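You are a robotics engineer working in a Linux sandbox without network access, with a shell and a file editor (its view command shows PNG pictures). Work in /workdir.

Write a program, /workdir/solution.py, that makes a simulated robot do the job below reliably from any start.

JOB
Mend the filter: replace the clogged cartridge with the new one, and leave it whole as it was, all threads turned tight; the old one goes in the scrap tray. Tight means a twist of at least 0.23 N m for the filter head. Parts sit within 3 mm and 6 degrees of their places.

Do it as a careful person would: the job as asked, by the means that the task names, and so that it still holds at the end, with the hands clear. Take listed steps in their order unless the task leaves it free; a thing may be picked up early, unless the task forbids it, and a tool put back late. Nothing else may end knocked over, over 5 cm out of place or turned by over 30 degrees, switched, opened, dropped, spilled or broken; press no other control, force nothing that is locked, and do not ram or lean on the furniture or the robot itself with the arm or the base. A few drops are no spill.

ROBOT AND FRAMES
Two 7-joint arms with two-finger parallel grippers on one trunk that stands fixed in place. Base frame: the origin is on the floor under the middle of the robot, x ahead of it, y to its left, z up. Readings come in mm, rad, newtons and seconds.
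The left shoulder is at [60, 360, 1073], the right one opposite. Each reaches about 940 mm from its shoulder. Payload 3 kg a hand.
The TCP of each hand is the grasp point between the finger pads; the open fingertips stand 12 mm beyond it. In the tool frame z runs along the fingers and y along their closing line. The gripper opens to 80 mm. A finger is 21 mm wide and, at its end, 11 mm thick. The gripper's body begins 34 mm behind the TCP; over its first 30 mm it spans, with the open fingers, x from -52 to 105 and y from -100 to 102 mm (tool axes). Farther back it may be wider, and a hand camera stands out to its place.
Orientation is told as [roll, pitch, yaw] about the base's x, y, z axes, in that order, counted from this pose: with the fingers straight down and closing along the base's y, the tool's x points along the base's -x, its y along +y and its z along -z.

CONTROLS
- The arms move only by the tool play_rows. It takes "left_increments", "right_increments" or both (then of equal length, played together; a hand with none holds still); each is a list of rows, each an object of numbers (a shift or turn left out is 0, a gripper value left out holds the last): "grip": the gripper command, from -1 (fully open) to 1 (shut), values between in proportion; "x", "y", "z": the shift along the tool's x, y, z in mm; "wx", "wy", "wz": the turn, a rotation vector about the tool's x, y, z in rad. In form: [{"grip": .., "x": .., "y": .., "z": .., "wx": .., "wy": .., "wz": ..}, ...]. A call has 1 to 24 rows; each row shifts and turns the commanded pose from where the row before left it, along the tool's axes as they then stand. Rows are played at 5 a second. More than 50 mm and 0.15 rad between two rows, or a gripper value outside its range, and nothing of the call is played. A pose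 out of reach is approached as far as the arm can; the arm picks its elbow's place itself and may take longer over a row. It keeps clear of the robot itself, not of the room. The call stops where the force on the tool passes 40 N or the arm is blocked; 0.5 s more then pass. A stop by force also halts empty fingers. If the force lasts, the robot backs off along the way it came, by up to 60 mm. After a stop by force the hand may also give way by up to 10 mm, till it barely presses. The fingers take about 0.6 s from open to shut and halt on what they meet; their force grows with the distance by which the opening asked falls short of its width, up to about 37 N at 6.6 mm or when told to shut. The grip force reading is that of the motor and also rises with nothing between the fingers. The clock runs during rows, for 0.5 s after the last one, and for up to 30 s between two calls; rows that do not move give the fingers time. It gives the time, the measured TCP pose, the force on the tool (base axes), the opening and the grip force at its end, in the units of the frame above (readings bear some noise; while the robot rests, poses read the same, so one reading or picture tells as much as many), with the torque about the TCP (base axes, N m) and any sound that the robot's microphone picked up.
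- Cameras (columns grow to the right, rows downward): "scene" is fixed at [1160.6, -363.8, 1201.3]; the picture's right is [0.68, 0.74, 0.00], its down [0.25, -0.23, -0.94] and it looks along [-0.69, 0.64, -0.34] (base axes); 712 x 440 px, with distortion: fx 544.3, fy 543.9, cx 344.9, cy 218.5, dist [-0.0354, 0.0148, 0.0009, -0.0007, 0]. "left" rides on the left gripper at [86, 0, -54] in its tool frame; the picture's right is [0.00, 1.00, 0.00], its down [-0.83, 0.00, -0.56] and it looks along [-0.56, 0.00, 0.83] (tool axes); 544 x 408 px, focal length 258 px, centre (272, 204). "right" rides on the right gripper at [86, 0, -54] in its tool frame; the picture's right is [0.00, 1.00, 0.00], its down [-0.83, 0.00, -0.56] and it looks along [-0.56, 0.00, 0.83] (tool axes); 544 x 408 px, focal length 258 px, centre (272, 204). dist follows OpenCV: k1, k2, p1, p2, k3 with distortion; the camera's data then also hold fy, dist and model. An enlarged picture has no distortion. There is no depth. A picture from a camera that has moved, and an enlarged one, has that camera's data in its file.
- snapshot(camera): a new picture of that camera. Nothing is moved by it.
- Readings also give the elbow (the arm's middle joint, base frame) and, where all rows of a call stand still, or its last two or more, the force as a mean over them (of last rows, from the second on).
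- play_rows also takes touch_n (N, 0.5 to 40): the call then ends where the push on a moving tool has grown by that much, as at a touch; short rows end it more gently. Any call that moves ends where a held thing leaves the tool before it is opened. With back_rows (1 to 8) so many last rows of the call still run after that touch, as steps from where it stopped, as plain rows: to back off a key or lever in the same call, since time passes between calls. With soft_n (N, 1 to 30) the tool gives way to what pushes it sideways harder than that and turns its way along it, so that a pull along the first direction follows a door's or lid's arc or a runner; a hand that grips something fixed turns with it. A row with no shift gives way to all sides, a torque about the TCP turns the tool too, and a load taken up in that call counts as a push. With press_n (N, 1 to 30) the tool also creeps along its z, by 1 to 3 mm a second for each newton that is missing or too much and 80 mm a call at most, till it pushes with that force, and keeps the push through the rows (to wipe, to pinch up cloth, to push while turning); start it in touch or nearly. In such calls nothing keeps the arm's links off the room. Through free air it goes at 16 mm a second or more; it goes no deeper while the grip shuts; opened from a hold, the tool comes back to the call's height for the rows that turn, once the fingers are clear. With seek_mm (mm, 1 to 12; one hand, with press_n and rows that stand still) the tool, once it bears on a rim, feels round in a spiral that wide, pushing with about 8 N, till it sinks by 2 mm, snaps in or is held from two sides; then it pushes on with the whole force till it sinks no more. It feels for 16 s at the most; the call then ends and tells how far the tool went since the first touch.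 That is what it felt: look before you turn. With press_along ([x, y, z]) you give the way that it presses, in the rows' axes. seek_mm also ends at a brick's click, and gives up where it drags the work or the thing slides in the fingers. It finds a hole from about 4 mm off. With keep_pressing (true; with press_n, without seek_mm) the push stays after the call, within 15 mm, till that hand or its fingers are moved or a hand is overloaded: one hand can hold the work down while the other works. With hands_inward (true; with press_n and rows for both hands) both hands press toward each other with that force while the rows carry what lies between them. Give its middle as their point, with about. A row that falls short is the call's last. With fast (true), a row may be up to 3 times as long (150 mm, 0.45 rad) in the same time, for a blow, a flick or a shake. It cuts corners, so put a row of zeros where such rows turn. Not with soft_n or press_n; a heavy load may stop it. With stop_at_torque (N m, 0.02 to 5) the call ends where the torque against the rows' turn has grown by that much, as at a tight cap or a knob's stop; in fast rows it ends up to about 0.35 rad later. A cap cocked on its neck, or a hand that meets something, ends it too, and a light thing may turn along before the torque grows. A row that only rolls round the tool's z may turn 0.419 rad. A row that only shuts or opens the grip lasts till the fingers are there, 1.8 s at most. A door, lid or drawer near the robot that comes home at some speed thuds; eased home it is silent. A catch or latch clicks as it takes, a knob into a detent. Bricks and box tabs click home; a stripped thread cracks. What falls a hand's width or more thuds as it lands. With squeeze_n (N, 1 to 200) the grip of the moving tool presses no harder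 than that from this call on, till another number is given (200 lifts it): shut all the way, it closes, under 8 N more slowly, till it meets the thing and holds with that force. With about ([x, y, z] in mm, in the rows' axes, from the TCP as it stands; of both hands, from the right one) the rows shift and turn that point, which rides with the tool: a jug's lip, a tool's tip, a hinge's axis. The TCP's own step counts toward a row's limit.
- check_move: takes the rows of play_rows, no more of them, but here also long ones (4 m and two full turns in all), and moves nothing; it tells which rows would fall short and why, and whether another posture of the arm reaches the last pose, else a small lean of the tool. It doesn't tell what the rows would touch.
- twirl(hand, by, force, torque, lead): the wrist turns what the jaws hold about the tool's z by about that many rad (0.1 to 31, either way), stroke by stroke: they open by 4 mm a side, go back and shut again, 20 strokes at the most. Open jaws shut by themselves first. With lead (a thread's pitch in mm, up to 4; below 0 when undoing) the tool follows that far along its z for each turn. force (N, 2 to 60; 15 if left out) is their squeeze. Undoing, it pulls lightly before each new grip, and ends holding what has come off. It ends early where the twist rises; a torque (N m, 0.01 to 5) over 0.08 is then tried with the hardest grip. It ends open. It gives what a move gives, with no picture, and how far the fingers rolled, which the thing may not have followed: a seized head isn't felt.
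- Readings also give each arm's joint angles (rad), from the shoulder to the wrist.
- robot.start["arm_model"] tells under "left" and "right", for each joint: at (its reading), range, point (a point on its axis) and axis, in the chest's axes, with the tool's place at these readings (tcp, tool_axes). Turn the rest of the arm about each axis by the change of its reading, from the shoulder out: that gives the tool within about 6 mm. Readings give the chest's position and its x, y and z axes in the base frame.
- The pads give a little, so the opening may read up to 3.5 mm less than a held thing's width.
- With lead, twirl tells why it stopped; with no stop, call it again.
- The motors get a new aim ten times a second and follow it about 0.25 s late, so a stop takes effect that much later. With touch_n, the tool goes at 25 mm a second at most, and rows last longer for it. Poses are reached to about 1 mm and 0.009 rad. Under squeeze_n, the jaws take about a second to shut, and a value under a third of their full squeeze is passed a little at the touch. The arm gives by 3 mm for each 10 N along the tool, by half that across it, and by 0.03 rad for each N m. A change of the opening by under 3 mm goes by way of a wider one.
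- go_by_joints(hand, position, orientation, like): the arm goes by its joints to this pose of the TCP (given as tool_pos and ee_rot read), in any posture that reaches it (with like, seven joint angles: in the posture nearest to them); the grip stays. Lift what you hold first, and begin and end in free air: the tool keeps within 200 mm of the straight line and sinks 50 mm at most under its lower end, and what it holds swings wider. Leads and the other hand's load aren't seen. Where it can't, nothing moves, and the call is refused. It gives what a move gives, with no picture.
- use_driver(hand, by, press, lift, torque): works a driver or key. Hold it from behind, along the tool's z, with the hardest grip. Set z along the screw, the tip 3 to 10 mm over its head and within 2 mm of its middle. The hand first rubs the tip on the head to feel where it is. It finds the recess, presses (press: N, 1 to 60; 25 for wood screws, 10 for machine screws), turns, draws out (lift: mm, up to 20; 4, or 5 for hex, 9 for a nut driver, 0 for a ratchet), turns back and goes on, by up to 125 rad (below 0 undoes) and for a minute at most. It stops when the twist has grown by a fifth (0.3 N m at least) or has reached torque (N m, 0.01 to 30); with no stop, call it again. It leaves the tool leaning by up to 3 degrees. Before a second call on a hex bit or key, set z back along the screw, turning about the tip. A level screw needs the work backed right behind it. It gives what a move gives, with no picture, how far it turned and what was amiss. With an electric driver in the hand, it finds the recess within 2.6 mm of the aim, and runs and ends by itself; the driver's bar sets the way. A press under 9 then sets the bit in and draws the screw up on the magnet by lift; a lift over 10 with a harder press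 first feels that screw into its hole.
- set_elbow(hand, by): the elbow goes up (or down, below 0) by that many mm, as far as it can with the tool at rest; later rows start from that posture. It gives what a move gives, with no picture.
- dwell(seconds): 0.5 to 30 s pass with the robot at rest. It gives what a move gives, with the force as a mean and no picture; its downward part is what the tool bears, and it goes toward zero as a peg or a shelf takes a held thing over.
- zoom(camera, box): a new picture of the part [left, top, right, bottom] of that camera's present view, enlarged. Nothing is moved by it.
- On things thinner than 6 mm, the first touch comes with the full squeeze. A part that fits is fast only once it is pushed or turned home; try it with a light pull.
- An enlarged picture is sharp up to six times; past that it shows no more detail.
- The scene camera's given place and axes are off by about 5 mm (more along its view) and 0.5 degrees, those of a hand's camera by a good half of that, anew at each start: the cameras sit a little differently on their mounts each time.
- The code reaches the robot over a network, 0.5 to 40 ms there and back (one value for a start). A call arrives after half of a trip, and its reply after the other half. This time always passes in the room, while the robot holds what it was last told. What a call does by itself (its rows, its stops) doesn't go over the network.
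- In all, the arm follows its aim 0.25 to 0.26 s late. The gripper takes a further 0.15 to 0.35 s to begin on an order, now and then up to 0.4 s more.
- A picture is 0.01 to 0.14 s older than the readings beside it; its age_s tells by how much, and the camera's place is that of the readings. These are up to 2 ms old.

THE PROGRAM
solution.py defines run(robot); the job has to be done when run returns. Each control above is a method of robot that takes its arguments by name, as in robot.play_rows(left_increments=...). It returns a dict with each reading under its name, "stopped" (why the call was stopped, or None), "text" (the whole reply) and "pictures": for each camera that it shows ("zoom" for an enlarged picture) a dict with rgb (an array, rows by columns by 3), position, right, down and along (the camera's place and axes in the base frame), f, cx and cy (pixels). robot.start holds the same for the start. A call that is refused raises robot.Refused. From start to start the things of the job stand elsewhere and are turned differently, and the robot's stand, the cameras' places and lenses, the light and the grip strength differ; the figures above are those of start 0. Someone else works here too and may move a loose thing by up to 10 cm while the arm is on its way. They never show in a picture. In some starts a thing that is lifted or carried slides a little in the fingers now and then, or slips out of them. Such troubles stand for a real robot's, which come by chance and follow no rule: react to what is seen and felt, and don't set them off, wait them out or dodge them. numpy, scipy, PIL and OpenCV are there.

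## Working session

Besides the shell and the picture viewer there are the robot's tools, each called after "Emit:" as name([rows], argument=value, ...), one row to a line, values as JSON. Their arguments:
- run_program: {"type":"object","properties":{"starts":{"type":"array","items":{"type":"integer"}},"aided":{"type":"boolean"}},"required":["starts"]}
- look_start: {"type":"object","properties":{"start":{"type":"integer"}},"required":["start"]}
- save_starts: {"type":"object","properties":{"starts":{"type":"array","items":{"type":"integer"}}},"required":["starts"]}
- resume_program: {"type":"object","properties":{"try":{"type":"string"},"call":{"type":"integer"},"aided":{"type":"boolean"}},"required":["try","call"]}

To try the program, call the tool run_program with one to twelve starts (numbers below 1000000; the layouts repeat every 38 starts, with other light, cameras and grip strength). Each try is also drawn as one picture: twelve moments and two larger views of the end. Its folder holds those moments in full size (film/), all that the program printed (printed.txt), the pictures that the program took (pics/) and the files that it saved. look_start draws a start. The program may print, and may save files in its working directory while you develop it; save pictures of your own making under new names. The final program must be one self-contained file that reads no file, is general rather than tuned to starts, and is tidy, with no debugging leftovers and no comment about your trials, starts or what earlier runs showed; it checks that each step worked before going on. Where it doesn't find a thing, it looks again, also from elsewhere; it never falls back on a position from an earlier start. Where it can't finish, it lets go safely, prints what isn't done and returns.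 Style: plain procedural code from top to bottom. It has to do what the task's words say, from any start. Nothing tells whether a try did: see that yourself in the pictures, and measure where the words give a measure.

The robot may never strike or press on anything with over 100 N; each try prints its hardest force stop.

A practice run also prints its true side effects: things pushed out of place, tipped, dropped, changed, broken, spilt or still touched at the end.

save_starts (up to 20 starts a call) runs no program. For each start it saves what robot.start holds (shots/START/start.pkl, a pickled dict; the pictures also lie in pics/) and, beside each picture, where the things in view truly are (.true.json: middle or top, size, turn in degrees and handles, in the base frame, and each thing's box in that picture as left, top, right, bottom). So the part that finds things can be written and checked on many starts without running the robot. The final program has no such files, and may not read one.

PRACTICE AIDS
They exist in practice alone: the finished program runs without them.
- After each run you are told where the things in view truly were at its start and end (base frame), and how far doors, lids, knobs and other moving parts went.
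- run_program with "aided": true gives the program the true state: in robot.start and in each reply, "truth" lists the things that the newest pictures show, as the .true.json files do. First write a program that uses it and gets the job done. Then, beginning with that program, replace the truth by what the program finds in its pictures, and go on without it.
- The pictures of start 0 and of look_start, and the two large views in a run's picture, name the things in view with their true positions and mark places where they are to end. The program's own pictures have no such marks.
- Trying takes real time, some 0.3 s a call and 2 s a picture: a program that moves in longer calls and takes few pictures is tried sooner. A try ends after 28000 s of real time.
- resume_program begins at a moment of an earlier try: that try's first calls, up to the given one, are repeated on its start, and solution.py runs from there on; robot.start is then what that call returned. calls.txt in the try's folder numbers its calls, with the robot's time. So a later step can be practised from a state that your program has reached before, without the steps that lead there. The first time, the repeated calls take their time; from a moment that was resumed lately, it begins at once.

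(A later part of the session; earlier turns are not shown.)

Emit:
run_program(starts=[62,63,64,65,66,67,68,69,70,71,73,74], aided=true)

```text
start 62: the program ran to its end; ended at 716 s after 384 calls; force stops 0; side effects: none; picture: runs/032_start62/film.png
truly, at the start (base frame, mm): filter bowl middle [703.0, 142.0, 819.0], turned -107.0 degrees; new cartridge middle [547.0, 39.0, 830.0], turned 36.0 degrees; filter head middle [703.0, 142.0, 879.0], turned -107.0 degrees; tray top [677.0, -22.0, 784.0], turned -140.0 degrees; scrap tray middle [677.0, -22.0, 792.0], turned -140.0 degrees; lid middle [830.0, 300.0, 828.0], turned -90.0 degrees; body butter jar middle [830.0, 300.0, 805.0], turned -90.0 degrees; sponge middle [830.0, 520.0, 796.0]; toothbrush middle [890.0, 410.0, 788.0], turned 8.0 degrees
truly, at the end (base frame, mm): filter bowl middle [703.0, 143.0, 819.0], turned -108.0 degrees; filter head middle [703.0, 143.0, 879.0], turned -108.0 degrees; clogged cartridge middle [676.0, -23.0, 834.0], turned -113.0 degrees; tray top [677.0, -22.0, 784.0], turned -140.0 degrees
truly, parts that move: right upper drawer slides from 0 (shut) to 410 (open) mm: 0 at the start, 0 to 0 on the way, 0 at the end; counter cupboard door turns from 0 (shut) to 105 (open) degrees: 0 at the start, 0 to 0 on the way, 0 at the end
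Trouble: the filter head isn't felt where it was seen

start 63: the program ran to its end; ended at 715 s after 363 calls; force stops 0; side effects: none; picture: runs/032_start63/film.png
truly, at the start (base frame, mm): filter bowl middle [819.0, 208.0, 819.0], turned -52.0 degrees; new cartridge middle [719.0, 121.0, 830.0], turned 3.0 degrees; filter head middle [819.0, 208.0, 879.0], turned -52.0 degrees; tray top [766.0, -8.0, 784.0], turned -22.0 degrees; scrap tray middle [766.0, -8.0, 792.0], turned -22.0 degrees
truly, at the end (base frame, mm): filter bowl middle [819.0, 208.0, 819.0], turned -51.0 degrees; filter head middle [819.0, 208.0, 879.0], turned -52.0 degrees; clogged cartridge middle [764.0, -6.0, 834.0], turned -45.0 degrees; tray top [766.0, -8.0, 784.0], turned -22.0 degrees
truly, parts that move: right upper drawer slides from 0 (shut) to 410 (open) mm: 0 at the start, 0 to 0 on the way, 0 at the end; counter cupboard door turns from 0 (shut) to 105 (open) degrees: 0 at the start, 0 to 0 on the way, 0 at the end

start 64: the program ran to its end; ended at 900 s after 466 calls; force stops 0; side effects: none; picture: runs/032_start64/film.png
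truly, at the start (base frame, mm): filter bowl middle [771.0, 93.0, 819.0], turned -64.0 degrees; new cartridge middle [671.0, 78.0, 830.0], turned 23.0 degrees; filter head middle [771.0, 93.0, 879.0], turned -64.0 degrees; tray top [765.0, -29.0, 784.0], turned 11.0 degrees; scrap tray middle [765.0, -29.0, 792.0], turned 11.0 degrees
truly, at the end (base frame, mm): filter bowl middle [772.0, 93.0, 819.0], turned -65.0 degrees; new cartridge middle [773.0, 93.0, 835.0], turned 22.0 degrees; filter head middle [772.0, 93.0, 879.0], turned -64.0 degrees; clogged cartridge middle [764.0, -32.0, 834.0], turned -67.0 degrees; tray top [765.0, -29.0, 784.0], turned 11.0 degrees
truly, parts that move: right upper drawer slides from 0 (shut) to 410 (open) mm: 0 at the start, 0 to 0 on the way, 0 at the end; counter cupboard door turns from 0 (shut) to 105 (open) degrees: 0 at the start, 0 to 0 on the way, 0 at the end
Trouble: a part slipped out of the fingers
Trouble: a part slipped out of the fingers

start 65: the program ran to its end; ended at 709 s after 368 calls; force stops 0; side effects: none; picture: runs/032_start65/film.png
truly, at the start (base frame, mm): filter bowl middle [755.0, 102.0, 819.0], turned -96.0 degrees; new cartridge middle [762.0, 191.0, 830.0], turned 40.0 degrees; filter head middle [755.0, 102.0, 879.0], turned -96.0 degrees; tray top [710.0, -15.0, 784.0], turned 0.0 degrees; scrap tray middle [710.0, -15.0, 792.0], turned 0.0 degrees
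truly, at the end (base frame, mm): filter bowl middle [755.0, 103.0, 819.0], turned -95.0 degrees; filter head middle [755.0, 103.0, 879.0], turned -96.0 degrees; clogged cartridge middle [707.0, -18.0, 834.0], turned -90.0 degrees; tray top [710.0, -15.0, 784.0], turned 0.0 degrees
truly, parts that move: counter cupboard door turns from 0 (shut) to 105 (open) degrees: 0 at the start, 0 to 0 on the way, 0 at the end; right upper drawer slides from 0 (shut) to 410 (open) mm: 0 at the start, 0 to 0 on the way, 0 at the end

start 66: the program ran to its end; ended at 690 s after 358 calls; force stops 0; side effects: none; picture: runs/032_start66/film.png
truly, at the start (base frame, mm): filter bowl middle [785.0, 93.0, 819.0], turned -110.0 degrees; new cartridge middle [679.0, 135.0, 830.0], turned 87.0 degrees; filter head middle [785.0, 93.0, 879.0], turned -110.0 degrees; tray top [710.0, -65.0, 784.0], turned 0.0 degrees; scrap tray middle [710.0, -65.0, 792.0], turned 0.0 degrees
truly, at the end (base frame, mm): filter bowl middle [785.0, 93.0, 819.0], turned -112.0 degrees; filter head middle [785.0, 93.0, 879.0], turned -110.0 degrees; clogged cartridge middle [710.0, -64.0, 834.0], turned -113.0 degrees; tray top [710.0, -65.0, 784.0], turned 0.0 degrees
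truly, parts that move: counter cupboard door turns from 0 (shut) to 105 (open) degrees: 0 at the start, 0 to 0 on the way, 0 at the end; right upper drawer slides from 0 (shut) to 410 (open) mm: 0 at the start, 0 to 0 on the way, 0 at the end

start 67: the program ran to its end; ended at 752 s after 398 calls; force stops 0; side effects: none; picture: runs/032_start67/film.png
truly, at the start (base frame, mm): filter bowl middle [646.0, -1.0, 819.0], turned -65.0 degrees; new cartridge middle [557.0, 76.0, 830.0], turned 167.0 degrees; filter head middle [646.0, -1.0, 879.0], turned -65.0 degrees; tray top [630.0, -148.0, 784.0], turned -158.0 degrees; lid middle [830.0, 250.0, 828.0], turned -90.0 degrees; body butter jar middle [830.0, 250.0, 805.0], turned -90.0 degrees; scrap tray middle [630.0, -148.0, 792.0], turned -158.0 degrees; hairbrush middle [910.0, 129.0, 800.0], turned 172.0 degrees; toothbrush middle [890.0, 360.0, 788.0], turned 8.0 degrees; sponge middle [830.0, 470.0, 796.0]; right upper drawer middle [664.0, 300.0, 633.0], slid to 0.0 (shut 0.0, open 410.0); cotton bud box lid middle [1025.0, 260.0, 821.0], turned 0.0 degrees
truly, at the end (base frame, mm): filter bowl middle [645.0, -2.0, 819.0], turned -67.0 degrees; new cartridge middle [645.0, -3.0, 835.0], turned 170.0 degrees; filter head middle [645.0, -2.0, 879.0], turned -65.0 degrees; clogged cartridge middle [632.0, -149.0, 834.0], turned -63.0 degrees; tray top [630.0, -148.0, 784.0], turned -158.0 degrees
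truly, parts that move: right upper drawer slides from 0 (shut) to 410 (open) mm: 0 at the start, 0 to 0 on the way, 0 at the end; counter cupboard door turns from 0 (shut) to 105 (open) degrees: 0 at the start, 0 to 0 on the way, 0 at the end
Trouble: a part slipped out of the fingers

start 68: the program ran to its end; ended at 685 s after 354 calls; force stops 0; side effects: none; picture: runs/032_start68/film.png
truly, at the start (base frame, mm): filter bowl middle [761.0, 127.0, 819.0], turned -69.0 degrees; new cartridge middle [733.0, 237.0, 830.0], turned -102.0 degrees; filter head middle [761.0, 127.0, 879.0], turned -69.0 degrees; tray top [760.0, -65.0, 784.0], turned 0.0 degrees; scrap tray middle [760.0, -65.0, 792.0], turned 0.0 degrees
truly, at the end (base frame, mm): filter bowl middle [760.0, 126.0, 819.0], turned -70.0 degrees; filter head middle [760.0, 126.0, 879.0], turned -70.0 degrees; clogged cartridge middle [757.0, -68.0, 834.0], turned -68.0 degrees; tray top [760.0, -65.0, 784.0], turned 0.0 degrees
truly, parts that move: counter cupboard door turns from 0 (shut) to 105 (open) degrees: 0 at the start, 0 to 0 on the way, 0 at the end; right upper drawer slides from 0 (shut) to 410 (open) mm: 0 at the start, 0 to 0 on the way, 0 at the end

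start 69: the program ran to its end; ended at 705 s after 373 calls; force stops 0; side effects: none; picture: runs/032_start69/film.png
truly, at the start (base frame, mm): filter bowl middle [692.0, 124.0, 819.0], turned -137.0 degrees; new cartridge middle [638.0, 30.0, 830.0], turned -39.0 degrees; filter head middle [692.0, 124.0, 879.0], turned -137.0 degrees; tray top [660.0, -115.0, 784.0], turned 0.0 degrees; scrap tray middle [660.0, -115.0, 792.0], turned 0.0 degrees; lid middle [880.0, 350.0, 828.0], turned -90.0 degrees; body butter jar middle [880.0, 350.0, 805.0], turned -90.0 degrees; hairbrush middle [960.0, 229.0, 800.0], turned 172.0 degrees; right upper drawer middle [714.0, 400.0, 633.0], slid to 0.0 (shut 0.0, open 410.0)
truly, at the end (base frame, mm): filter bowl middle [691.0, 122.0, 819.0], turned -136.0 degrees; filter head middle [691.0, 122.0, 879.0], turned -137.0 degrees; clogged cartridge middle [663.0, -115.0, 834.0], turned -134.0 degrees; tray top [660.0, -115.0, 784.0], turned 0.0 degrees
truly, parts that move: right upper drawer slides from 0 (shut) to 410 (open) mm: 0 at the start, 0 to 0 on the way, 0 at the end; counter cupboard door turns from 0 (shut) to 105 (open) degrees: 0 at the start, 0 to 0 on the way, 0 at the end

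start 70: the program ran to its end; ended at 715 s after 372 calls; force stops 0; side effects: none; picture: runs/032_start70/film.png
truly, at the start (base frame, mm): filter bowl middle [687.0, 168.0, 819.0], turned -95.0 degrees; new cartridge middle [824.0, 110.0, 830.0], turned -101.0 degrees; filter head middle [687.0, 168.0, 879.0], turned -95.0 degrees; tray top [661.0, -5.0, 784.0], turned -170.0 degrees; scrap tray middle [661.0, -5.0, 792.0], turned -170.0 degrees
truly, at the end (base frame, mm): filter bowl middle [689.0, 167.0, 819.0], turned -91.0 degrees; filter head middle [689.0, 167.0, 879.0], turned -95.0 degrees; clogged cartridge middle [661.0, -6.0, 834.0], turned -92.0 degrees; tray top [661.0, -5.0, 784.0], turned -170.0 degrees
truly, parts that move: right upper drawer slides from 0 (shut) to 410 (open) mm: 0 at the start, 0 to 0 on the way, 0 at the end; counter cupboard door turns from 0 (shut) to 105 (open) degrees: 0 at the start, 0 to 0 on the way, 0 at the end

start 71: the program ran to its end; ended at 777 s after 433 calls; force stops 0; side effects: none; picture: runs/032_start71/film.png
truly, at the start (base frame, mm): filter bowl middle [771.0, 205.0, 819.0], turned -81.0 degrees; new cartridge middle [762.0, 86.0, 830.0], turned 63.0 degrees; filter head middle [771.0, 205.0, 879.0], turned -81.0 degrees; tray top [647.0, 80.0, 784.0], turned -84.0 degrees; scrap tray middle [647.0, 80.0, 792.0], turned -84.0 degrees
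truly, at the end (base frame, mm): filter bowl middle [772.0, 204.0, 819.0], turned -84.0 degrees; filter head middle [772.0, 204.0, 879.0], turned -81.0 degrees; clogged cartridge middle [644.0, 82.0, 834.0], turned -66.0 degrees; tray top [647.0, 80.0, 784.0], turned -84.0 degrees
truly, parts that move: right upper drawer slides from 0 (shut) to 410 (open) mm: 0 at the start, 0 to 0 on the way, 0 at the end; counter cupboard door turns from 0 (shut) to 105 (open) degrees: 0 at the start, 0 to 0 on the way, 0 at the end
Trouble: a part slipped out of the fingers

start 73: the program ran to its end; ended at 724 s after 389 calls; force stops 0; side effects: none; picture: runs/032_start73/film.png
truly, at the start (base frame, mm): filter bowl middle [782.0, -37.0, 819.0], turned -40.0 degrees; new cartridge middle [845.0, 145.0, 830.0], turned 92.0 degrees; filter head middle [782.0, -37.0, 879.0], turned -40.0 degrees; tray top [710.0, -165.0, 784.0], turned 0.0 degrees; scrap tray middle [710.0, -165.0, 792.0], turned 0.0 degrees
truly, at the end (base frame, mm): filter bowl middle [782.0, -36.0, 819.0], turned -39.0 degrees; filter head middle [782.0, -36.0, 879.0], turned -40.0 degrees; clogged cartridge middle [709.0, -166.0, 834.0], turned 1.0 degrees; tray top [710.0, -165.0, 784.0], turned 0.0 degrees
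truly, parts that move: counter cupboard door turns from 0 (shut) to 105 (open) degrees: 0 at the start, 0 to 0 on the way, 0 at the end; right upper drawer slides from 0 (shut) to 410 (open) mm: 0 at the start, 0 to 0 on the way, 0 at the end

start 74: the program ran to its end; ended at 851 s after 455 calls; force stops 0; side effects: sf head on the floor; picture: runs/032_start74/film.png
truly, at the start (base frame, mm): filter bowl middle [751.0, 68.0, 819.0], turned -30.0 degrees; new cartridge middle [655.0, 223.0, 830.0], turned -78.0 degrees; filter head middle [751.0, 68.0, 879.0], turned -30.0 degrees; tray top [632.0, 36.0, 784.0], turned -90.0 degrees; scrap tray middle [632.0, 36.0, 792.0], turned -90.0 degrees; lid middle [880.0, 350.0, 828.0], turned -90.0 degrees; body butter jar middle [880.0, 350.0, 805.0], turned -90.0 degrees
truly, at the end (base frame, mm): filter bowl middle [579.0, -130.0, 819.0], turned -29.0 degrees; new cartridge middle [579.0, -130.0, 835.0], turned -79.0 degrees; filter head middle [561.0, -755.0, 27.0], turned -43.0 degrees; clogged cartridge middle [632.0, 35.0, 834.0], turned -23.0 degrees; tray top [632.0, 36.0, 784.0], turned -90.0 degrees
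truly, parts that move: right upper drawer slides from 0 (shut) to 410 (open) mm: 0 at the start, 0 to 0 on the way, 0 at the end; counter cupboard door turns from 0 (shut) to 105 (open) degrees: 0 at the start, 0 to 0 on the way, 0 at the end
Trouble: a part slipped out of the fingers
Trouble: the filter head isn't where it was
Trouble: the filter head isn't where it was
Trouble: the filter head isn't where it was
Trouble: the filter head isn't where it was
Trouble: the filter head isn't where it was
Trouble: the filter head isn't where it was
Trouble: the filter head isn't where it was
Trouble: the filter head isn't where it was
Trouble: the filter head isn't where it was
Not done: the filter is not screwed shut on the new cartridge
Not done: the filter is not back in its place
```

```bash
cd /workdir; sed -n '/undo_thread [lr]/,$p' runs/032_start74/out.txt | cut -c1-260 | head -90; grep -E "survey|front_edge" runs/032_start74/out.txt
```

```text
 258.2  undo_thread l [ 578.9 -129.5  927.6] yaw 0.03 lean 0.00 w 24.0 turned 31 
 263.9  route to [706.  -90.1 837.9] n 12 z [120, 120, 93, 17] 
 269.3  AT l [ 660.1 -121.1  898.1] yaw -0.11 lean 0.00 w 0.0 #20 bowl [579.0, -130.0, 819.0] y-29.0 t0 | new [655.0, 223.0, 830.0] y-78.0 t0 | head [614.0, -674.0, 32.0] y-34.0 t130 | tray [632.0, 36.0, 792.0] y-90.0 t0 | old [579.0, -129.0, 835.0] y-29.0 t0
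 269.3  let_go 
 276.2  look_over 
 288.2   locate #[22] head NOT FOUND [0.0] 
 291.7   locate #[22, 23] head NOT FOUND [0.0, 0.17, 0.17, 0.18, 0.16, 0.16, 0.18, 0.16, 0.16, 0.06, 0.1, 0.12, 0.08, 0.13, 0.08, 0.14, 0.1, 0.14, 0.08, 0.02, 0.24, 0.07] [5s]
 298.9   locate #[24] head NOT FOUND [0.08] 
 305.8   locate #[24, 25] head NOT FOUND [0.04, 0.19, 0.22, 0.19, 0.21, 0.22, 0.17, 0.13, 0.24, 0.15, 0.17, 0.18, 0.17, 0.29, 0.21, 0.26, 0.19, 0.14, 0.13, 0.38, 0.32, 0.33] [8s]
 319.8   locate #[26] head NOT FOUND [0.0] 
 323.3   locate #[26, 27] head NOT FOUND [0.0, 0.28, 0.33, 0.28, 0.37, 0.36, 0.25, 0.27, 0.35, 0.3, 0.35, 0.19, 0.31, 0.22, 0.23, 0.27, 0.31, 0.32, 0.31, 0.2, 0.41, 0.19] [21s]
 352.7   locate #[28] head NOT FOUND [0.0] 
 359.5   locate #[28, 29] head NOT FOUND [0.0, 0.12, 0.19, 0.14, 0.17, 0.18, 0.14, 0.13, 0.13, 0.21, 0.14, 0.11, 0.13, 0.16, 0.17, 0.2, 0.22, 0.21, 0.19, 0.3, 0.26, 0.06] [18s]
 382.0   locate #[30] head NOT FOUND [0.0] 
 385.5   locate #[30, 31] head [907.5 348.  791.8] err [ 333.8 1092.5  779.3] dyaw -7.2 tilt 131/131 <<<< [0.0, 0.36, 0.39, 0.35, 0.38, 0.32, 0.36, 0.19, 0.2, 0.22, 0.19, 0.17, 0.25, 0.58, 0.57, 0.41, 0.55, 0.46, 0.45, 0.45, 0.3, 0.35] [20s]
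 407.9   locate #[32] tray [630.5  36.7 792.1] err [-1.5  0.7  0.1] dyaw 0.1 tilt 0/0 [0.93] 
 410.0   locate #[33] new [655.8 223.2 829.6] err [ 0.8  0.2 -0.4] tilt 0/0 [1.0] 
 415.3   locate #[34] bowl [ 578.5 -128.7  818.6] err [-0.5  1.3 -0.4] tilt 0/0 [0.44] 
 416.6   locate #[35] old [ 577.9 -129.   834.6] err [-1.1 -0.  -0.4] tilt 0/0 [0.96] 
 416.6  shift head out_of_the_way
 416.6   choose_way head NONE 
 430.7   locate #[36] head NOT FOUND [0.14, 0.32, 0.29, 0.23, 0.27, 0.22, 0.24] 
 430.7   !! shift Trouble("the filter head isn't where it was")
 430.7  AT l [880.1 325.4 908.6] yaw -2.45 lean 0.25 w 79.9 #37 bowl [579.0, -130.0, 819.0] y-29.0 t0 | new [655.0, 223.0, 830.0] y-78.0 t0 | head [561.0, -755.0, 27.0] y-43.0 t131 | tray [632.0, 36.0, 792.0] y-90.0 t0 | old [579.0, -129.0, 835.0] y-29.0 t0
 430.7  let_go 
 435.3  look_over 
 437.1   locate #[39] head NOT FOUND [0.35] 
 438.9   locate #[39, 40] head NOT FOUND [0.24, 0.37, 0.35, 0.35, 0.36, 0.36, 0.44, 0.16, 0.19, 0.1, 0.18, 0.18, 0.11, 0.24, 0.23, 0.27, 0.22, 0.28, 0.23, 0.23, 0.19, 0.12] [4s]
 445.6   locate #[41] head NOT FOUND [0.37] 
 452.5   locate #[41, 42] head [880.1 350.3 835.6] err [ 319.1 1105.3  786.6] dyaw 8.3 tilt 0/131 (stale) [0.33, 0.62, 0.57, 0.54, 0.53, 0.48, 0.46, 0.08, 0.09, 0.23, 0.17, 0.16, 0.22, 0.3, 0.38, 0.33, 0.31, 0.26, 0.29, 0.16, 0.17, 0.28] [6s]
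 461.8   locate #[43] tray [630.8  36.7 792.1] err [-1.2  0.7  0.1] dyaw -0.0 tilt 0/0 [0.98] 
 463.9   locate #[44] new [656.  223.2 829.6] err [ 1.   0.2 -0.4] tilt 0/0 [1.0] 
 469.2   locate #[45] bowl [ 578.4 -128.4  818.6] err [-0.6  1.6 -0.4] tilt 0/0 [0.43] 
 470.4   locate #[46] old [ 577.6 -128.7  834.6] err [-1.4  0.3 -0.4] tilt 0/0 [0.97] 
 470.4  shift old in_the_tray
 477.0   locate #[47] old [ 578.1 -128.9  834.6] err [-0.9  0.1 -0.4] tilt 0/0 [1.0] 
 487.7   seize old r [ 578.7 -129.5  873.9] yaw 0.39 lean 0.00 w 40.7 dz 0.3 
 487.7   route to [631.2  36.8 872.9] n 23 z [98, 98, 12, 12, 12, 46, 46, 46] 
 498.9   slide #50 old [626.   34.2 841.5] err [-1.   0.2 -0.5] tilt 2/1 True True [ 4.7 -0.4 17.3] [0.2 2.2 0.6] SLID
 498.9   locate #[50] tray [630.6  35.9 792.1] err [-1.4 -0.1  0.1] dyaw 0.1 tilt 0/0 [0.82] 
 501.9   release r [633.6  37.6 890.6] yaw 0.52 lean 0.04 w 40.5 ['old [631.2  36.3 833.9]']
 506.1   locate #[51] old [631.3  35.8 833.6] err [-0.7  0.8 -0.4] tilt 0/0 [1.0] 
 506.1  shift new in_the_bowl
 517.8   locate #[52] new [656.5 223.2 829.6] err [ 1.5  0.2 -0.4] tilt 0/0 [1.0] 
 529.8   seize new l [656.6 222.9 868.3] yaw -0.39 lean 0.00 w 40.7 dz -0.3 
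 529.8   route to [ 578.6 -128.6  873.3] n 38 z [11, 11, 11, 11, 11, 11, 11, 11, 45, 45, 11, 97, 97] [3s]
 544.8   slide #55 new [ 578.1 -127.2  927. ] err [ 0.1 -0.2 -0. ] tilt 1/0 True True [ 1.1 -0.2  5.4] [-0.2  1.1 -0.1] SLID
 544.8   locate #[55] bowl [ 579.6 -129.5  818.6] err [ 0.6  0.5 -0.4] tilt 0/0 [0.35, 0.37] 
 553.8   release l [ 578.9 -129.7  879.5] yaw -0.39 lean 0.02 w 40.7 ['new [ 578.5 -129.9  835.4]']
 558.1   locate #[56] new [ 580.3 -130.1  834.6] err [ 1.3 -0.1 -0.4] tilt 0/0 [1.0] 
 558.1   locate #[56] bowl [ 578.8 -129.4  818.6] err [-0.2  0.6 -0.4] tilt 0/0 [0.56] 
 558.1  shift head on_the_bowl
 567.0   locate #[57] head NOT FOUND [0.27, 0.36, 0.22, 0.33, 0.28, 0.31, 0.24] 
 567.0   !! shift Trouble("the filter head isn't where it was")
 567.0  AT l [873.7 354.1 910. ] yaw -0.60 lean 0.25 w 79.1 #58 bowl [579.0, -130.0, 819.0] y-29.0 t0 | new [579.0, -130.0, 835.0] y-79.0 t0 | head [561.0, -755.0, 27.0] y-43.0 t131 | tray [632.0, 36.0, 792.0] y-90.0 t0 | old [632.0, 35.0, 834.0] y-23.0 t0
 567.0  let_go 
 571.2  look_over 
 573.3   locate #[60] head NOT FOUND [0.36] 
 576.7   locate #[60, 61] head NOT FOUND [0.35, 0.42, 0.47, 0.34, 0.32, 0.3, 0.41, 0.21, 0.1, 0.12, 0.13, 0.13, 0.2, 0.29, 0.34, 0.26, 0.29, 0.29, 0.32, 0.17, 0.28, 0.23] 
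 581.4   locate #[62] head [880.2 350.5 835.6] err [ 319.2 1105.5  786.6] dyaw 10.0 tilt 0/131 (stale) [0.6] 
 585.3   locate #[63] tray [630.7  36.6 792.1] err [-1.3  0.6  0.1] dyaw 0.2 tilt 0/0 [0.88] 
 591.0   locate #[64] new [ 578.8 -129.3  834.6] err [-0.2  0.7 -0.4] tilt 0/0 [1.0] 
 592.3   locate #[65] bowl [ 578.6 -128.2  818.6] err [-0.4  1.8 -0.4] tilt 0/0 [0.44] 
 598.1   locate #[66] old [632.8  35.4 833.6] err [ 0.8  0.4 -0.4] tilt 0/0 [1.0] 
 598.1  shift head on_the_bowl
 605.0   locate #[67] head NOT FOUND [0.29, 0.35, 0.38, 0.36, 0.3, 0.32, 0.2] 
 605.0   !! shift Trouble("the filter head isn't where it was")
 605.0  AT l [873.7 353.7 911. ] yaw -0.57 lean 0.25 w 79.1 #68 bowl [579.0, -130.0, 819.0] y-29.0 t0 | new [579.0, -130.0, 835.0] y-79.0 t0 | head [561.0, -755.0, 27.0] y-43.0 t131 | tray [632.0, 36.0, 792.0] y-90.0 t0 | old [632.0, 35.0, 834.0] y-23.0 t0
 605.0  let_go 
 609.2  look_over 
 611.3   locate #[70] head NOT FOUND [0.35] 
 614.8   locate #[70, 71] head NOT FOUND [0.33, 0.41, 0.48, 0.39, 0.47, 0.33, 0.42, 0.21, 0.11, 0.11, 0.12, 0.38, 0.13, 0.35, 0.34, 0.3, 0.26, 0.27, 0.29, 0.13, 0.14, 0.14] [3s]
 620.0   locate #[72] head [880.4 350.8 835.6] err [ 319.4 1105.8  786.6] dyaw 10.8 tilt 0/131 (stale) [0.6] 
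 624.0   locate #[73] tray [630.6  36.7 792.1] err [-1.4  0.7  0.1] dyaw 0.2 tilt 0/0 [0.87] 
 629.7   locate #[74] new [ 578.5 -129.2  834.6] err [-0.5  0.8 -0.4] tilt 0/0 [1.0] 
 631.0   locate #[75] bowl [ 578.6 -128.4  818.6] err [-0.4  1.6 -0.4] tilt 0/0 [0.42] 
 636.9   locate #[76] old [632.8  35.6 833.6] err [ 0.8  0.6 -0.4] tilt 0/0 [1.0] 
 636.9  shift head on_the_bowl
 643.5   locate #[77] head NOT FOUND [0.3, 0.34, 0.33, 0.35, 0.29, 0.28, 0.36] 
 643.5   !! shift Trouble("the filter head isn't where it was")
 643.5  AT l [874.4 354.2 909.7] yaw -0.56 lean 0.25 w 79.1 #78 bowl [579.0, -130.0, 819.0] y-29.0 t0 | new [579.0, -130.0, 835.0] y-79.0 t0 | head [561.0, -755.0, 27.0] y-43.0 t131 | tray [632.0, 36.0, 792.0] y-90.0 t0 | old [632.0, 35.0, 834.0] y-23.0 t0
 643.5  let_go 
 648.0  look_over 
 650.1   locate #[80] head NOT FOUND [0.35] 
 653.6   locate #[80, 81] head NOT FOUND [0.36, 0.4, 0.47, 0.36, 0.34, 0.34, 0.34, 0.21, 0.09, 0.12, 0.12, 0.32, 0.16, 0.34, 0.24, 0.24, 0.31, 0.32, 0.3, 0.22, 0.13, 0.16] [3s]
 658.5   locate #[82] head [880.8 352.2 835.6] err [ 319.8 1107.2  786.6] dyaw 5.1 tilt 0/131 (stale) [0.61] 
 662.4   locate #[83] tray [630.8  36.7 792.1] err [-1.2  0.7  0.1] dyaw 0.2 tilt 0/0 [0.86] 
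 668.2   locate #[84] new [ 578.5 -129.3  834.6] err [-0.5  0.7 -0.4] tilt 0/0 [1.0] 
 669.5   locate #[85] bowl [ 578.2 -128.5  818.6] err [-0.8  1.5 -0.4] tilt 0/0 [0.43] 
 675.3   locate #[86] old [632.8  35.  833.6] err [ 0.8  0.  -0.4] tilt 0/0 [1.0] 
   0.0  survey 
  44.0   front_edge 534.9000042496427 
  45.9   front_edge 535.9000042496427 
  55.1  survey bare 2670 ends (np.float64(-299.58735176795017), np.float64(639.2777595984662)) scene [-0.2 -0.1 -1.3] 
```

View /workdir/runs/032_start74/film.png

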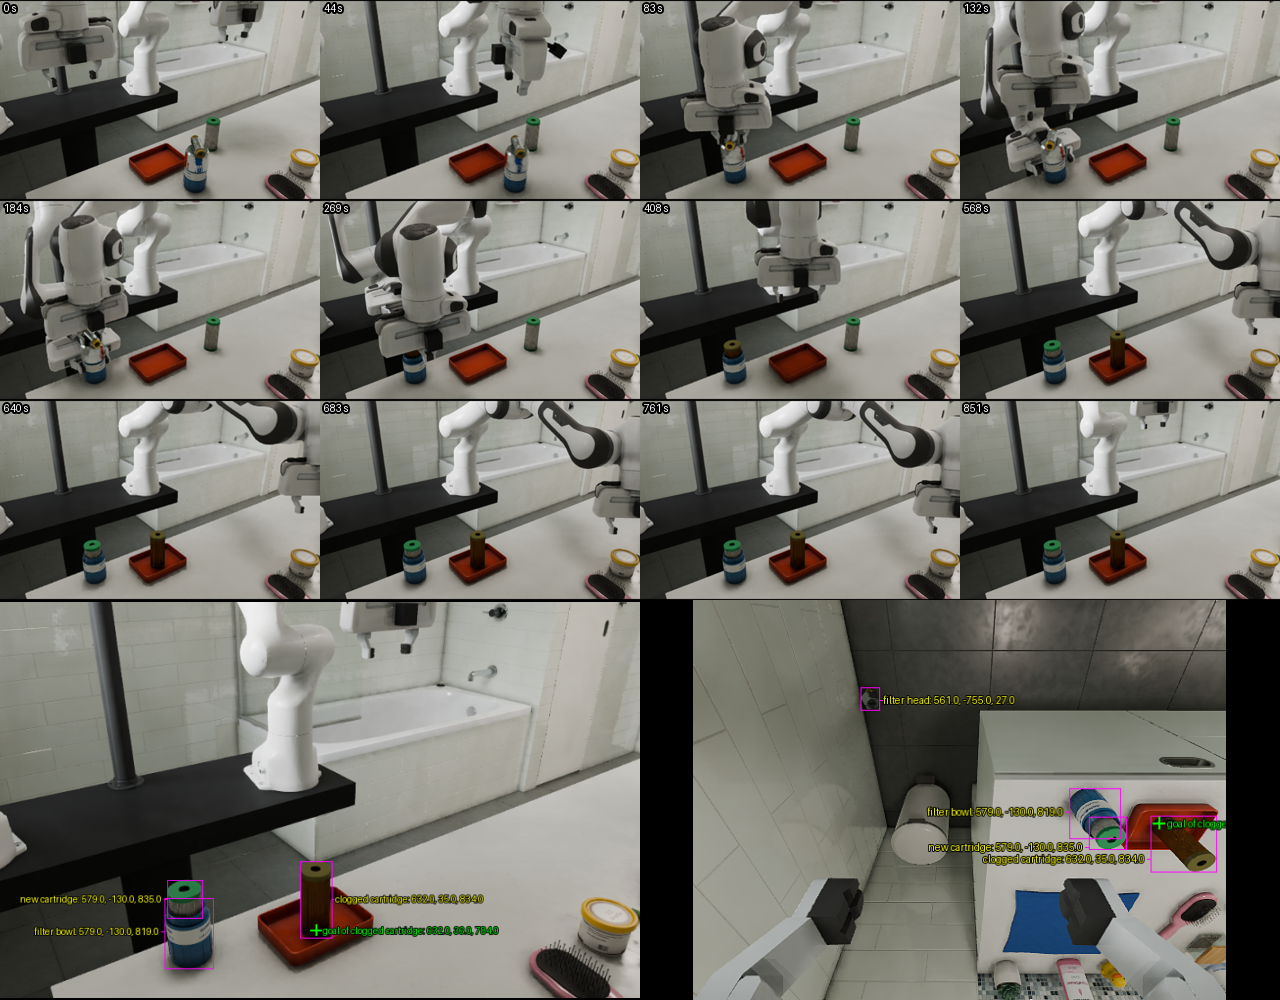

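```bash
cd /workdir && grep -H "DROP" runs/*/out.txt | sed 's/runs\///; s/\/out.txt//' | cut -c1-200 | head -80
```

```text
020_start28:  76.2   DROP filter 1.8774697804192155
020_start29:  75.7   DROP filter 0.3539146225014277
020_start30:  70.8   DROP filter 0.7390387627261303
020_start30: 337.8   DROP old row 11 of 26 clear 93
020_start31:  73.0   DROP filter 4.225534418029474
021_start1: 271.9  DROP head off 75 clear 93 bowl [636.5  41.2] -> head [72.5 10.8 34. ] t0
021_start1: 347.1   DROP old off 100 clear 73 bowl [638.6  42.2] -> old [ 84.4 -41.2  50. ] t0
021_start1: 404.6   DROP old off 94 clear 73 bowl [638.4  41.6] -> old [ 84.6 -41.6  50. ] t0
021_start1: 498.2   DROP new off 133 clear 59 bowl [637.9  41.6] -> new [196.1  13.4  21. ] t90
021_start1:    try: r = _adv2(st); DROPS['bad'] = 0; return r
021_start1:    if DROPS['bad'] > 2: raise SystemError('stuck')
021_start11: 269.6  DROP head off 72 clear 93 bowl [732.5 -99.9] -> head [70.5 -6.1 34. ] t0
021_start11: 337.9   DROP old off 67 clear 88 bowl [ 731.8 -100.1] -> old [ 54.2  16.1 116. ] t10
021_start11:    try: r = _adv2(st); DROPS['bad'] = 0; return r
021_start11:    if DROPS['bad'] > 2: raise SystemError('stuck')
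021_start32: 266.9  DROP head off 71 clear 120 bowl [631.5 166.7] -> head [ 57.5 -32.7  34. ] t0
021_start32: 336.1   DROP old off 88 clear 83 bowl [630.8 167. ] -> old [ 73.2 -28.  119. ] t8
021_start32: 427.4   DROP new off 103 clear 73 bowl [630.2 167.3] -> new [173.8  -9.3  21. ] t90 | old [  29.8 -171.3   25. ] t90
021_start32: 642.4   DROP head2 off 74 clear 102 bowl [629.3 167.2] -> new [ 1.7 -1.2 55. ] t180 | head [75.7 -2.2 34. ] t0 | old [  30.7 -171.2   25. ] t90
021_start32:    try: r = _adv2(st); DROPS['bad'] = 0; return r
021_start33: 269.9  DROP head off 74 clear 93 bowl [ 629.1 -125.6] -> head [ 206.9 -376.4 -753. ] t131
021_start34: 406.4   DROP old off 71 clear 80 bowl [734.5 -72.8] -> old [116.5  60.8  21. ] t90
021_start34:    try: r = _adv2(st); DROPS['bad'] = 0; return r
021_start34:    if DROPS['bad'] > 2: raise SystemError('stuck')
021_start35: 260.2  DROP head off 84 clear 68 bowl [626.1  40.3] -> head [   6.9 -120.3   27. ] t131
021_start36: 278.0  DROP head off 68 clear 120 bowl [ 577.9 -126.7] -> head [301.1 -96.3  28. ] t131
021_start36: 485.6   DROP old off 67 clear 68 bowl [ 575.9 -126.4] -> head [303.1 -96.6  28. ] t131 | old [ 76.1 -69.6  21. ] t90
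021_start36: 594.6   DROP new off 13 clear 93 bowl [ 575.2 -126.2] -> new [ 25.8  -5.8 128. ] t3 | head [303.8 -96.8  28. ] t131 | old [ 53.8 159.2  25. ] t90
021_start37: 262.4  DROP head off 70 clear 111 bowl [632.2  78.6] -> head [70.8  4.4 34. ] t0
021_start37: 331.1   DROP old off 98 clear 73 bowl [630.9  79.7] -> old [ 73.1 -59.7  50. ] t0
021_start37: 377.2   DROP old off 93 clear 64 bowl [631.5  79.1] -> old [ 72.5 -59.1  50. ] t0
021_start37: 457.8   DROP new off 144 clear 70 bowl [630.9  79.1] -> new [190.1  48.9  21. ] t90
```

```bash
cd /workdir && for d in runs/03[0-2]*; do if grep -q slipped $d/printed.txt; then python3 - $d <<'EOF'
import sys,re
d=sys.argv[1]; L=open(d+'/out.txt').read().split('\n')
for i,l in enumerate(L):
    if ' AT ' in l and re.search(r' w 0\.| w -0',l[:80]):
        j=max(k for k in range(i) if 'route to' in L[k])
        k=max(k for k in range(j+1) if 'seize' in L[k] or 'undo_thread' in L[k])
        name='head' if 'undo' in L[k] else L[k].split()[2]
        t=re.search((name if name!='filter' else 'head')+r' (\[[^]]*\] y\S+ t\S+)',l[60:]).group(1)
        print(d[5:],name,'| from',re.search(r'\[[^]]*\]',L[k]).group(0),L[j][:7],L[j][L[j].index('to'):][:70],'| AT',l[:7],re.search(r'\[[^]]*\]',l).group(0),'->',t)
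EOF
fi; done; grep -B1 -A1 "left the tool" runs/032_start74/verbose.txt | cut -c1-420
```

```text
030_start40 filter | from [530.6 -41.2 903.5]  621.6  to [600.6 -10.  903. ] n 7 z [16, 16, 16]  | AT  624.7  [602.2 -10.3 924.7] -> [594.0, -12.0, 879.0] y-33.0 t0
030_start45 head | from [795.1 168.1 838.4]  400.0  to [679.3  33.6 911. ] n 17 z [-56, -56, -56, -47, 47, 47]  | AT  403.1  [792.7 160.  859.6] -> [799.0, 174.0, 814.0] y-115.0 t0
030_start45 filter | from [680.4  31.9 903.7]  723.6  to [749.1 219.9 903. ] n 17 z [16, 16, 16, 16, 16, 16]  | AT  727.1  [745.7  85.9 925.3] -> [680.0, 48.0, 883.0] y-111.0 t13
030_start48 head | from [780.7  28.2 838.2]  450.4  to [685.5  40.9 911.2] n 9 z [-47, 46, 46]  | AT  453.8  [765.3  33.7 898.8] -> [777.0, 31.0, 814.0] y-147.0 t0
030_start49 filter | from [845.3 237.1 906.2]   65.0  to [732.3 -99.9 903.6] n 27 z [17, 17, 40, 40, 40, 40, 40, 17, 17]  | AT   68.6  [838.4 191.5 929.6] -> [855.0, 252.0, 883.0] y-51.0 t13
030_start49 new | from [777.5 179.4 869.3]  461.6  to [ 731.1 -102.8  874.3] n 29 z [11, 45, 45, 45, 45, 45, 11, 11, 97,  | AT  467.4  [831.7 128.8 919.5] -> [796.0, 166.0, 830.0] y56.0 t0
031_start50 old | from [580.8  39.2 874.6]  317.6  to [742.  138.8 873.6] n 16 z [98, 98, 12, 46, 46, 25]  | AT  322.2  [580.6  38.7 958.6] -> [581.0, 38.0, 835.0] y-104.0 t0
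031_start54 old | from [580.7 -40.8 873.6]  306.4  to [719.4 105.7 872.6] n 18 z [98, 98, 22, 46, 46, 46]  | AT  311.0  [580.8 -40.  948.7] -> [582.0, -42.0, 835.0] y-60.0 t0
031_start55 head | from [627.3 177.  838.2]  396.9  to [582.1  81.8 911.2] n 15 z [-55, -55, -47, 47, 47]  | AT  401.2  [662.9 101.5 892.9] -> [680.0, 129.0, 814.0] y-106.0 t0
031_start56 head | from [765.6 -55.5 838.2]  410.4  to [628.9 120.3 911.1] n 20 z [-56, -56, -56, -47, -23, 46, 46]  | AT  416.9  [704.   93.3 891.1] -> [718.0, 47.0, 814.0] y-82.0 t0
032_start64 head | from [ 682.5 -191.2  838.3]  396.1  to [631.1 -43.7 911. ] n 18 z [-56, -56, -32, -24, 46, 46]  | AT  400.4  [ 721.6 -114.2  878.5] -> [714.0, -143.0, 814.0] y-66.0 t0
032_start64 head | from [ 715.3 -144.1  838.1]  443.6  to [631.8 -44.4 911. ] n 14 z [-32, -32, -23, 46, 46]  | AT  448.4  [708.4 -78.8 888.1] -> [739.0, -252.0, 807.0] y109.0 t131
032_start67 new | from [556.7  75.9 868.9]  349.5  to [532.2 -41.4 873.9] n 18 z [12, 12, 88, 88, 97, 97]  | AT  353.9  [612.1  53.9 940.1] -> [609.0, 60.0, 830.0] y169.0 t0
032_start71 filter | from [ 636.1 -127.6  903.2]  683.3  to [771.7 206.5 903.1] n 29 z [16, 16, 16, 16, 16, 16, 16, 16, 16, 16] | AT  686.3  [664.7 -98.7 927.6] -> [617.0, -142.0, 883.0] y-82.0 t15
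032_start74 head | from [ 578.9 -129.5  927.6]  263.9  to [706.  -90.1 837.9] n 12 z [120, 120, 93, 17]  | AT  269.3  [ 660.1 -121.1  898.1] -> [614.0, -674.0, 32.0] y-34.0 t130
263.9 right 5 {'x': -35.77, 'y': 50.23, 'z': -76.15}  | l [578.9, -130.3, 928.0] 0.031 F[0.03, -0.02, -1.2] M[0.02, 0.0, 0.0] w24.0 e[ 258.  192. 1273.] q7 0.833 | r [409.7, -80.6, 900.0] 0.021 F[-0.45, 0.17, 0.07] M[-0.02, 0.0, 0.01] w80.0 e[ 110. -230. 1367.] q7 -3.32 
269.3 left 23 {'x': -117.46, 'y': 49.02, 'z': 72.79, 'wz': 0.54}  | l [660.1, -121.1, 898.1] -0.107 F[0.3, 0.0, -0.4] M[0.02, 0.04, -0.03] w0.0 e[ 301.  181. 1199.] q7 0.611 | r [409.8, -80.5, 899.9] 0.021 F[0.2, 0.0, 0.3] M[-0.01, 0.0, -0.01] w80.0 e[ 107. -229. 1369.] q7 -3.32 stopped in row 15 (left hand): the held thing left the tool; the commanded pose is now the
270.7 left 1 {'grip': 0.55}  | l [660.1, -120.6, 897.6] -0.107 F[0.06, -0.02, -0.21] M[0.02, 0.02, 0.0] w18.0 e[ 301.  181. 1199.] q7 0.611 | r [409.8, -80.6, 900.0] 0.019 F[-0.06, -0.12, -0.06] M[0.01, 0.02, 0.02] w80.0 e[ 107. -229. 1369.] q7 -3.32 
```

```bash
cd /workdir && cat t_job.py; for d in runs/03[0-2]*; do echo "$(basename $d) $(grep -m1 -o 'front_edge.*' $d/out.txt | cut -c12-16) $(grep -o 'ends (np.float64([-0-9]*' $d/out.txt | sed 's/.*(//') $(grep -m1 -E 'undo_thread [lr]' $d/out.txt | cut -c21-48) head-> $(grep -A1 -m1 -E 'undo_thread [lr]' $d/out.txt | tail -1 | cut -c18-100)"; done
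```

```text
from t_plan import *
rng=np.random.default_rng(int(sys.argv[1])); res=collections.Counter()
def setpose(st,h,p,R): st['now']=dict(st['now'],**{h+'_tool_pos':p,h+'_ee_rot':Rotation.from_matrix(R@FINGERS_DOWN).as_euler('xyz')})
def nudge(st,name):
    if name in contents(st,'bowl') or name=='old' or (name=='head' and capped(st)): return
    for _ in range(200):
        d=rng.uniform(40,100)*level(rng.uniform(0,7)); p,R=st['things'][name]; b=placed(BALLS[name],p+d,R); o=obstacles(st,[name,*contents(st,name)])[1:]
        if inland(st,p+d)>45 and (p+d)[0]<st['edge']+270 and min(np.linalg.norm(p+d-shoulder(st,h)) for h in SIDE)<940 and (cdist(b[:,:2],o[:,:2])-b[:,3:]-o[:,3]).min()>15:
            for k in [name,*contents(st,name)]: st['things'][k]=st['things'][k][0]+d,st['things'][k][1]
            st['log'].append(f'MOVED {name} {(p+d)[:2]}'); return
def shift(st,name,where,base=()):
    st['k']+=1
    if st['k']==st['when']: nudge(st,name if rng.random()<.7 or not base else base[0] if base[0]!='tray' or 1 else name)
    part,way,goal,under=F.plan_shift(st,name,where,base); p,R=st['things'][part]; q,Q,opening,width=way; load=[part,*contents(st,part)]
    if part=='filter' and not st['home']: st['home']=p,R
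    c,e,E=best_goal(st,st['out'],(p+q,Q),(p,R),opening,goal(st,part),obstacles(st,load+under)); S=E@Q.T
    for o in load: st['things'][o]=e+S@(st['things'][o][0]-p-q),S@st['things'][o][1]
    st['log'].append(f"{part}:{goal.__name__[:8]}:{st['out'][0]}{np.pi-tilt(Q):.1f}")
def unscrew(st,name):
    T=st['things']; p,R=T.pop(name); st['home']=st['home'] or (p,R)
    if name=='filter': T.update(bowl=(at(p,819),R),old=(at(p,835),R))
    st['out']=h=turners(st,p)[0][1]; Q=attitude(easy_yaw(st,h,p)+rng.uniform(0,1.57)); T['head']=at(p,924),upright(heading(Q)); setpose(st,h,T['head'][0]+[0,0,2],Q); st['opening']=40; note_hold(st,{'head':T['head']})
    c,e,E=best_goal(st,h,pose(st,h),T['head'],40,out_of_the_way(st,'head'),obstacles(st,['head']))
    if c==np.inf: raise Trouble('park')
    setpose(st,h,e,E); T.update(in_hand(st)); st['held']={}; st['log'].append('unscrew')
def screw_on(st):
    T=st['things']; T['filter']=at(T.pop('bowl')[0],901),T.pop('head')[1]; del T['new']; st['log'].append('screw')
F.shift,F.unscrew,F.screw_on=shift,unscrew,screw_on
for n in range(38):
  for rep in range(int(sys.argv[2])):
    st=state(n); st.update(home=None,homings=0,log=[],k=0,when=rng.integers(0,6))
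    try:
        for k in range(16):
            if not F.advance(st): break
        else: raise Trouble('LOOP')
        steps=len([s for s in st['log'] if 'MOVED' not in s]); res[steps]+=1
        if steps>9: print(n,'long',st['log'],flush=True)
    except Trouble as e: res[str(e)]+=1; print(n,e,st['edge'],st['log'],{k:v[0][:2] for k,v in st['things'].items()},flush=True)
print(res)
030_start38 584.8 -202 r [632.6 129.5 928.7] yaw 3. head-> [ 715.1 -130.3  838.1] n 25 z [120, 120, 93, 40, 40, 40, 40, 40, 17] 
030_start39 582.2 -400 l [631.8  40.2 928.4] yaw 0. head-> [703.6 120.  838.3] n 13 z [119, 119, 92, 16, 17] 
030_start40 484.8 -402 r [531.2 -41.  927.5] yaw 2. head-> [631.7  20.6 838. ] n 13 z [120, 120, 48, 17, 17] 
030_start41 533.9 -352 l [582.1 100.3 928.7] yaw 0. head-> [624.6 197.2 838.3] n 21 z [120, 120, 120, 20, 26, 17, 17] 
030_start42 481.9 -252 r [531.3 -98.5 928.1] yaw 2. head-> [ 624.1 -160.9  838.3] n 15 z [120, 120, 93, 17, 17] 
030_start43 633.5 -249 l [679.7  81.1 930.3] yaw 0. head-> [725.1 180.4 838.2] n 17 z [119, 119, 119, 16, 16, 17] 
030_start44 533.9 -202 r [579.2 -98.8 928.9] yaw 2. head-> [715.1 -99.4 838.3] n 23 z [120, 120, 93, 17, 17, 17, 17, 17] 
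030_start45 632.2 -246 l [681.   28.4 928.5] yaw 0. head-> [792.9 169.2 838. ] n 23 z [119, 119, 92, 16, 25, 25, 21, 21] 
030_start46 533.7 -249 r [577.8 148.1 928.5] yaw 3. head-> [714.1  20.3 838.2] n 25 z [119, 119, 92, 21, 21, 21, 22, 22, 17] 
030_start47 636.3 -300 l [684.1  42.  928.9] yaw 0. head-> [755.8 119.7 838.1] n 28 z [119, 119, 92, 16, 25, 25, 25, 21, 16, 17] 
030_start48 637.7 -405 l [686.2  40.3 929.9] yaw 0. head-> [756.4 118.7 838.2] n 26 z [120, 120, 93, 17, 25, 17, 17, 17, 17] 
030_start49 685.3 -299 r [ 733.8 -101.8  928.1] yaw head-> [ 775.5 -200.2  838.6] n 14 z [120, 120, 93, 17, 17] 
031_start50 534.3 -197 l [582.6  38.8 928.4] yaw 0. head-> [654.4 -39.  838.1] n 20 z [119, 119, 92, 16, 16, 16, 17] 
031_start51 636.5 -402 r [684.6 -29.5 929.8] yaw 2. head-> [ 696.6 -140.1  838.1] n 20 z [119, 119, 92, 40, 40, 40, 17] 
031_start52 584.8 -252 l [629.2  79.7 929.4] yaw 0. head-> [684.3 171.8 838.2] n 22 z [120, 120, 93, 17, 17, 17, 24, 17] 
031_start53 583.0 -349 l [627.1  36.4 928.5] yaw 0. head-> [692.7 120.2 838. ] n 14 z [120, 120, 93, 20, 17] 
031_start54 533.1 -200 r [579.7 -41.4 928.8] yaw 2. head-> [ 663.4 -110.4  838.2] n 12 z [119, 119, 119, 16] 
031_start55 536.2 -253 l [582.8  81.3 928.3] yaw 0. head-> [626.2 178.4 838.2] n 20 z [120, 120, 93, 21, 25, 25, 25] 
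031_start56 582.1 -350 r [629.5 119.6 929.9] yaw 3. head-> [764.2 -52.5 838.1] n 20 z [120, 120, 120, 21, 20, 20, 17] 
031_start57 585.1 -207 r [632.9 131.  927.6] yaw 3. head-> [ 714.7 -128.6  838.2] n 25 z [119, 119, 92, 40, 40, 40, 40, 40, 17] 
031_start58 530.4 -249 r [583.3 160.9 928.4] yaw 3. head-> [682.8 119.8 838.2] n 10 z [119, 119, 92, 17] 
031_start59 481.7 -350 r [529.8 -21.2 926.9] yaw 2. head-> [662.  -19.4 838. ] n 11 z [120, 120, 93, 20] 
031_start60 635.3 -352 l [682.5  69.8 927.9] yaw 0. head-> [725.3 166.1 838. ] n 20 z [120, 120, 120, 17, 25, 25, 25] 
031_start61 583.8 -246 r [ 632.5 -101.2  926.9] yaw head-> [ 723.9 -157.8  838.2] n 12 z [120, 120, 93, 17] 
032_start62 483.1 -353 r [ 532.3 -100.6  929.7] yaw head-> [ 604.9 -177.3  838.1] n 15 z [120, 120, 93, 17, 17] 
032_start63 633.5 -307 l [ 681.3 -120.9  927.5] yaw head-> [784.9 240.1 838.1] n 30 z [119, 119, 92, 40, 40, 40, 16, 16, 16, 16] [5s]
032_start64 584.3 -392 r [633.3 -41.9 927.3] yaw 2. head-> [ 644.9 -149.1  838. ] n 19 z [119, 119, 92, 39, 39, 16, 17] 
032_start65 584.1 -201 r [633.5 130.9 928.2] yaw 3. head-> [ 715.3 -128.9  838.1] n 25 z [120, 120, 93, 40, 40, 40, 40, 40, 17] [3s]
032_start66 581.9 -249 l [630.3  59.5 929. ] yaw 0. head-> [785.7 138.4 838.1] n 15 z [120, 120, 93, 20, 17] 
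032_start67 483.3 -398 r [532.2 -41.1 928.6] yaw 2. head-> [653.7   0.2 838.2] n 11 z [119, 119, 92, 17] 
032_start68 633.0 -254 l [680.4  79.3 928.6] yaw 0. head-> [794.4 149.8 838. ] n 13 z [119, 119, 92, 19, 17] 
032_start69 534.2 -303 r [580.3 108.6 928.9] yaw 3. head-> [735.3   0.3 838. ] n 26 z [120, 120, 93, 44, 20, 25, 19, 19, 17] 
032_start70 582.8 -303 r [630.3 170.5 926.9] yaw 3. head-> [ 802.9 -119.6  838.1] n 26 z [119, 119, 92, 40, 40, 40, 40, 16, 17] [4s]
032_start71 585.9 -194 l [ 634.  -131.1  928.2] yaw head-> [697.  -39.7 838.1] n 17 z [119, 119, 92, 25, 25, 17] 
032_start73 582.8 -350 l [632.9  37.5 927. ] yaw 0. head-> [684.1 129.6 838.3] n 16 z [119, 119, 92, 16, 16, 17] 
032_start74 534.9 -299 l [ 578.9 -129.5  927.6] yaw head-> [706.  -90.1 837.9] n 12 z [120, 120, 93, 17] 
```

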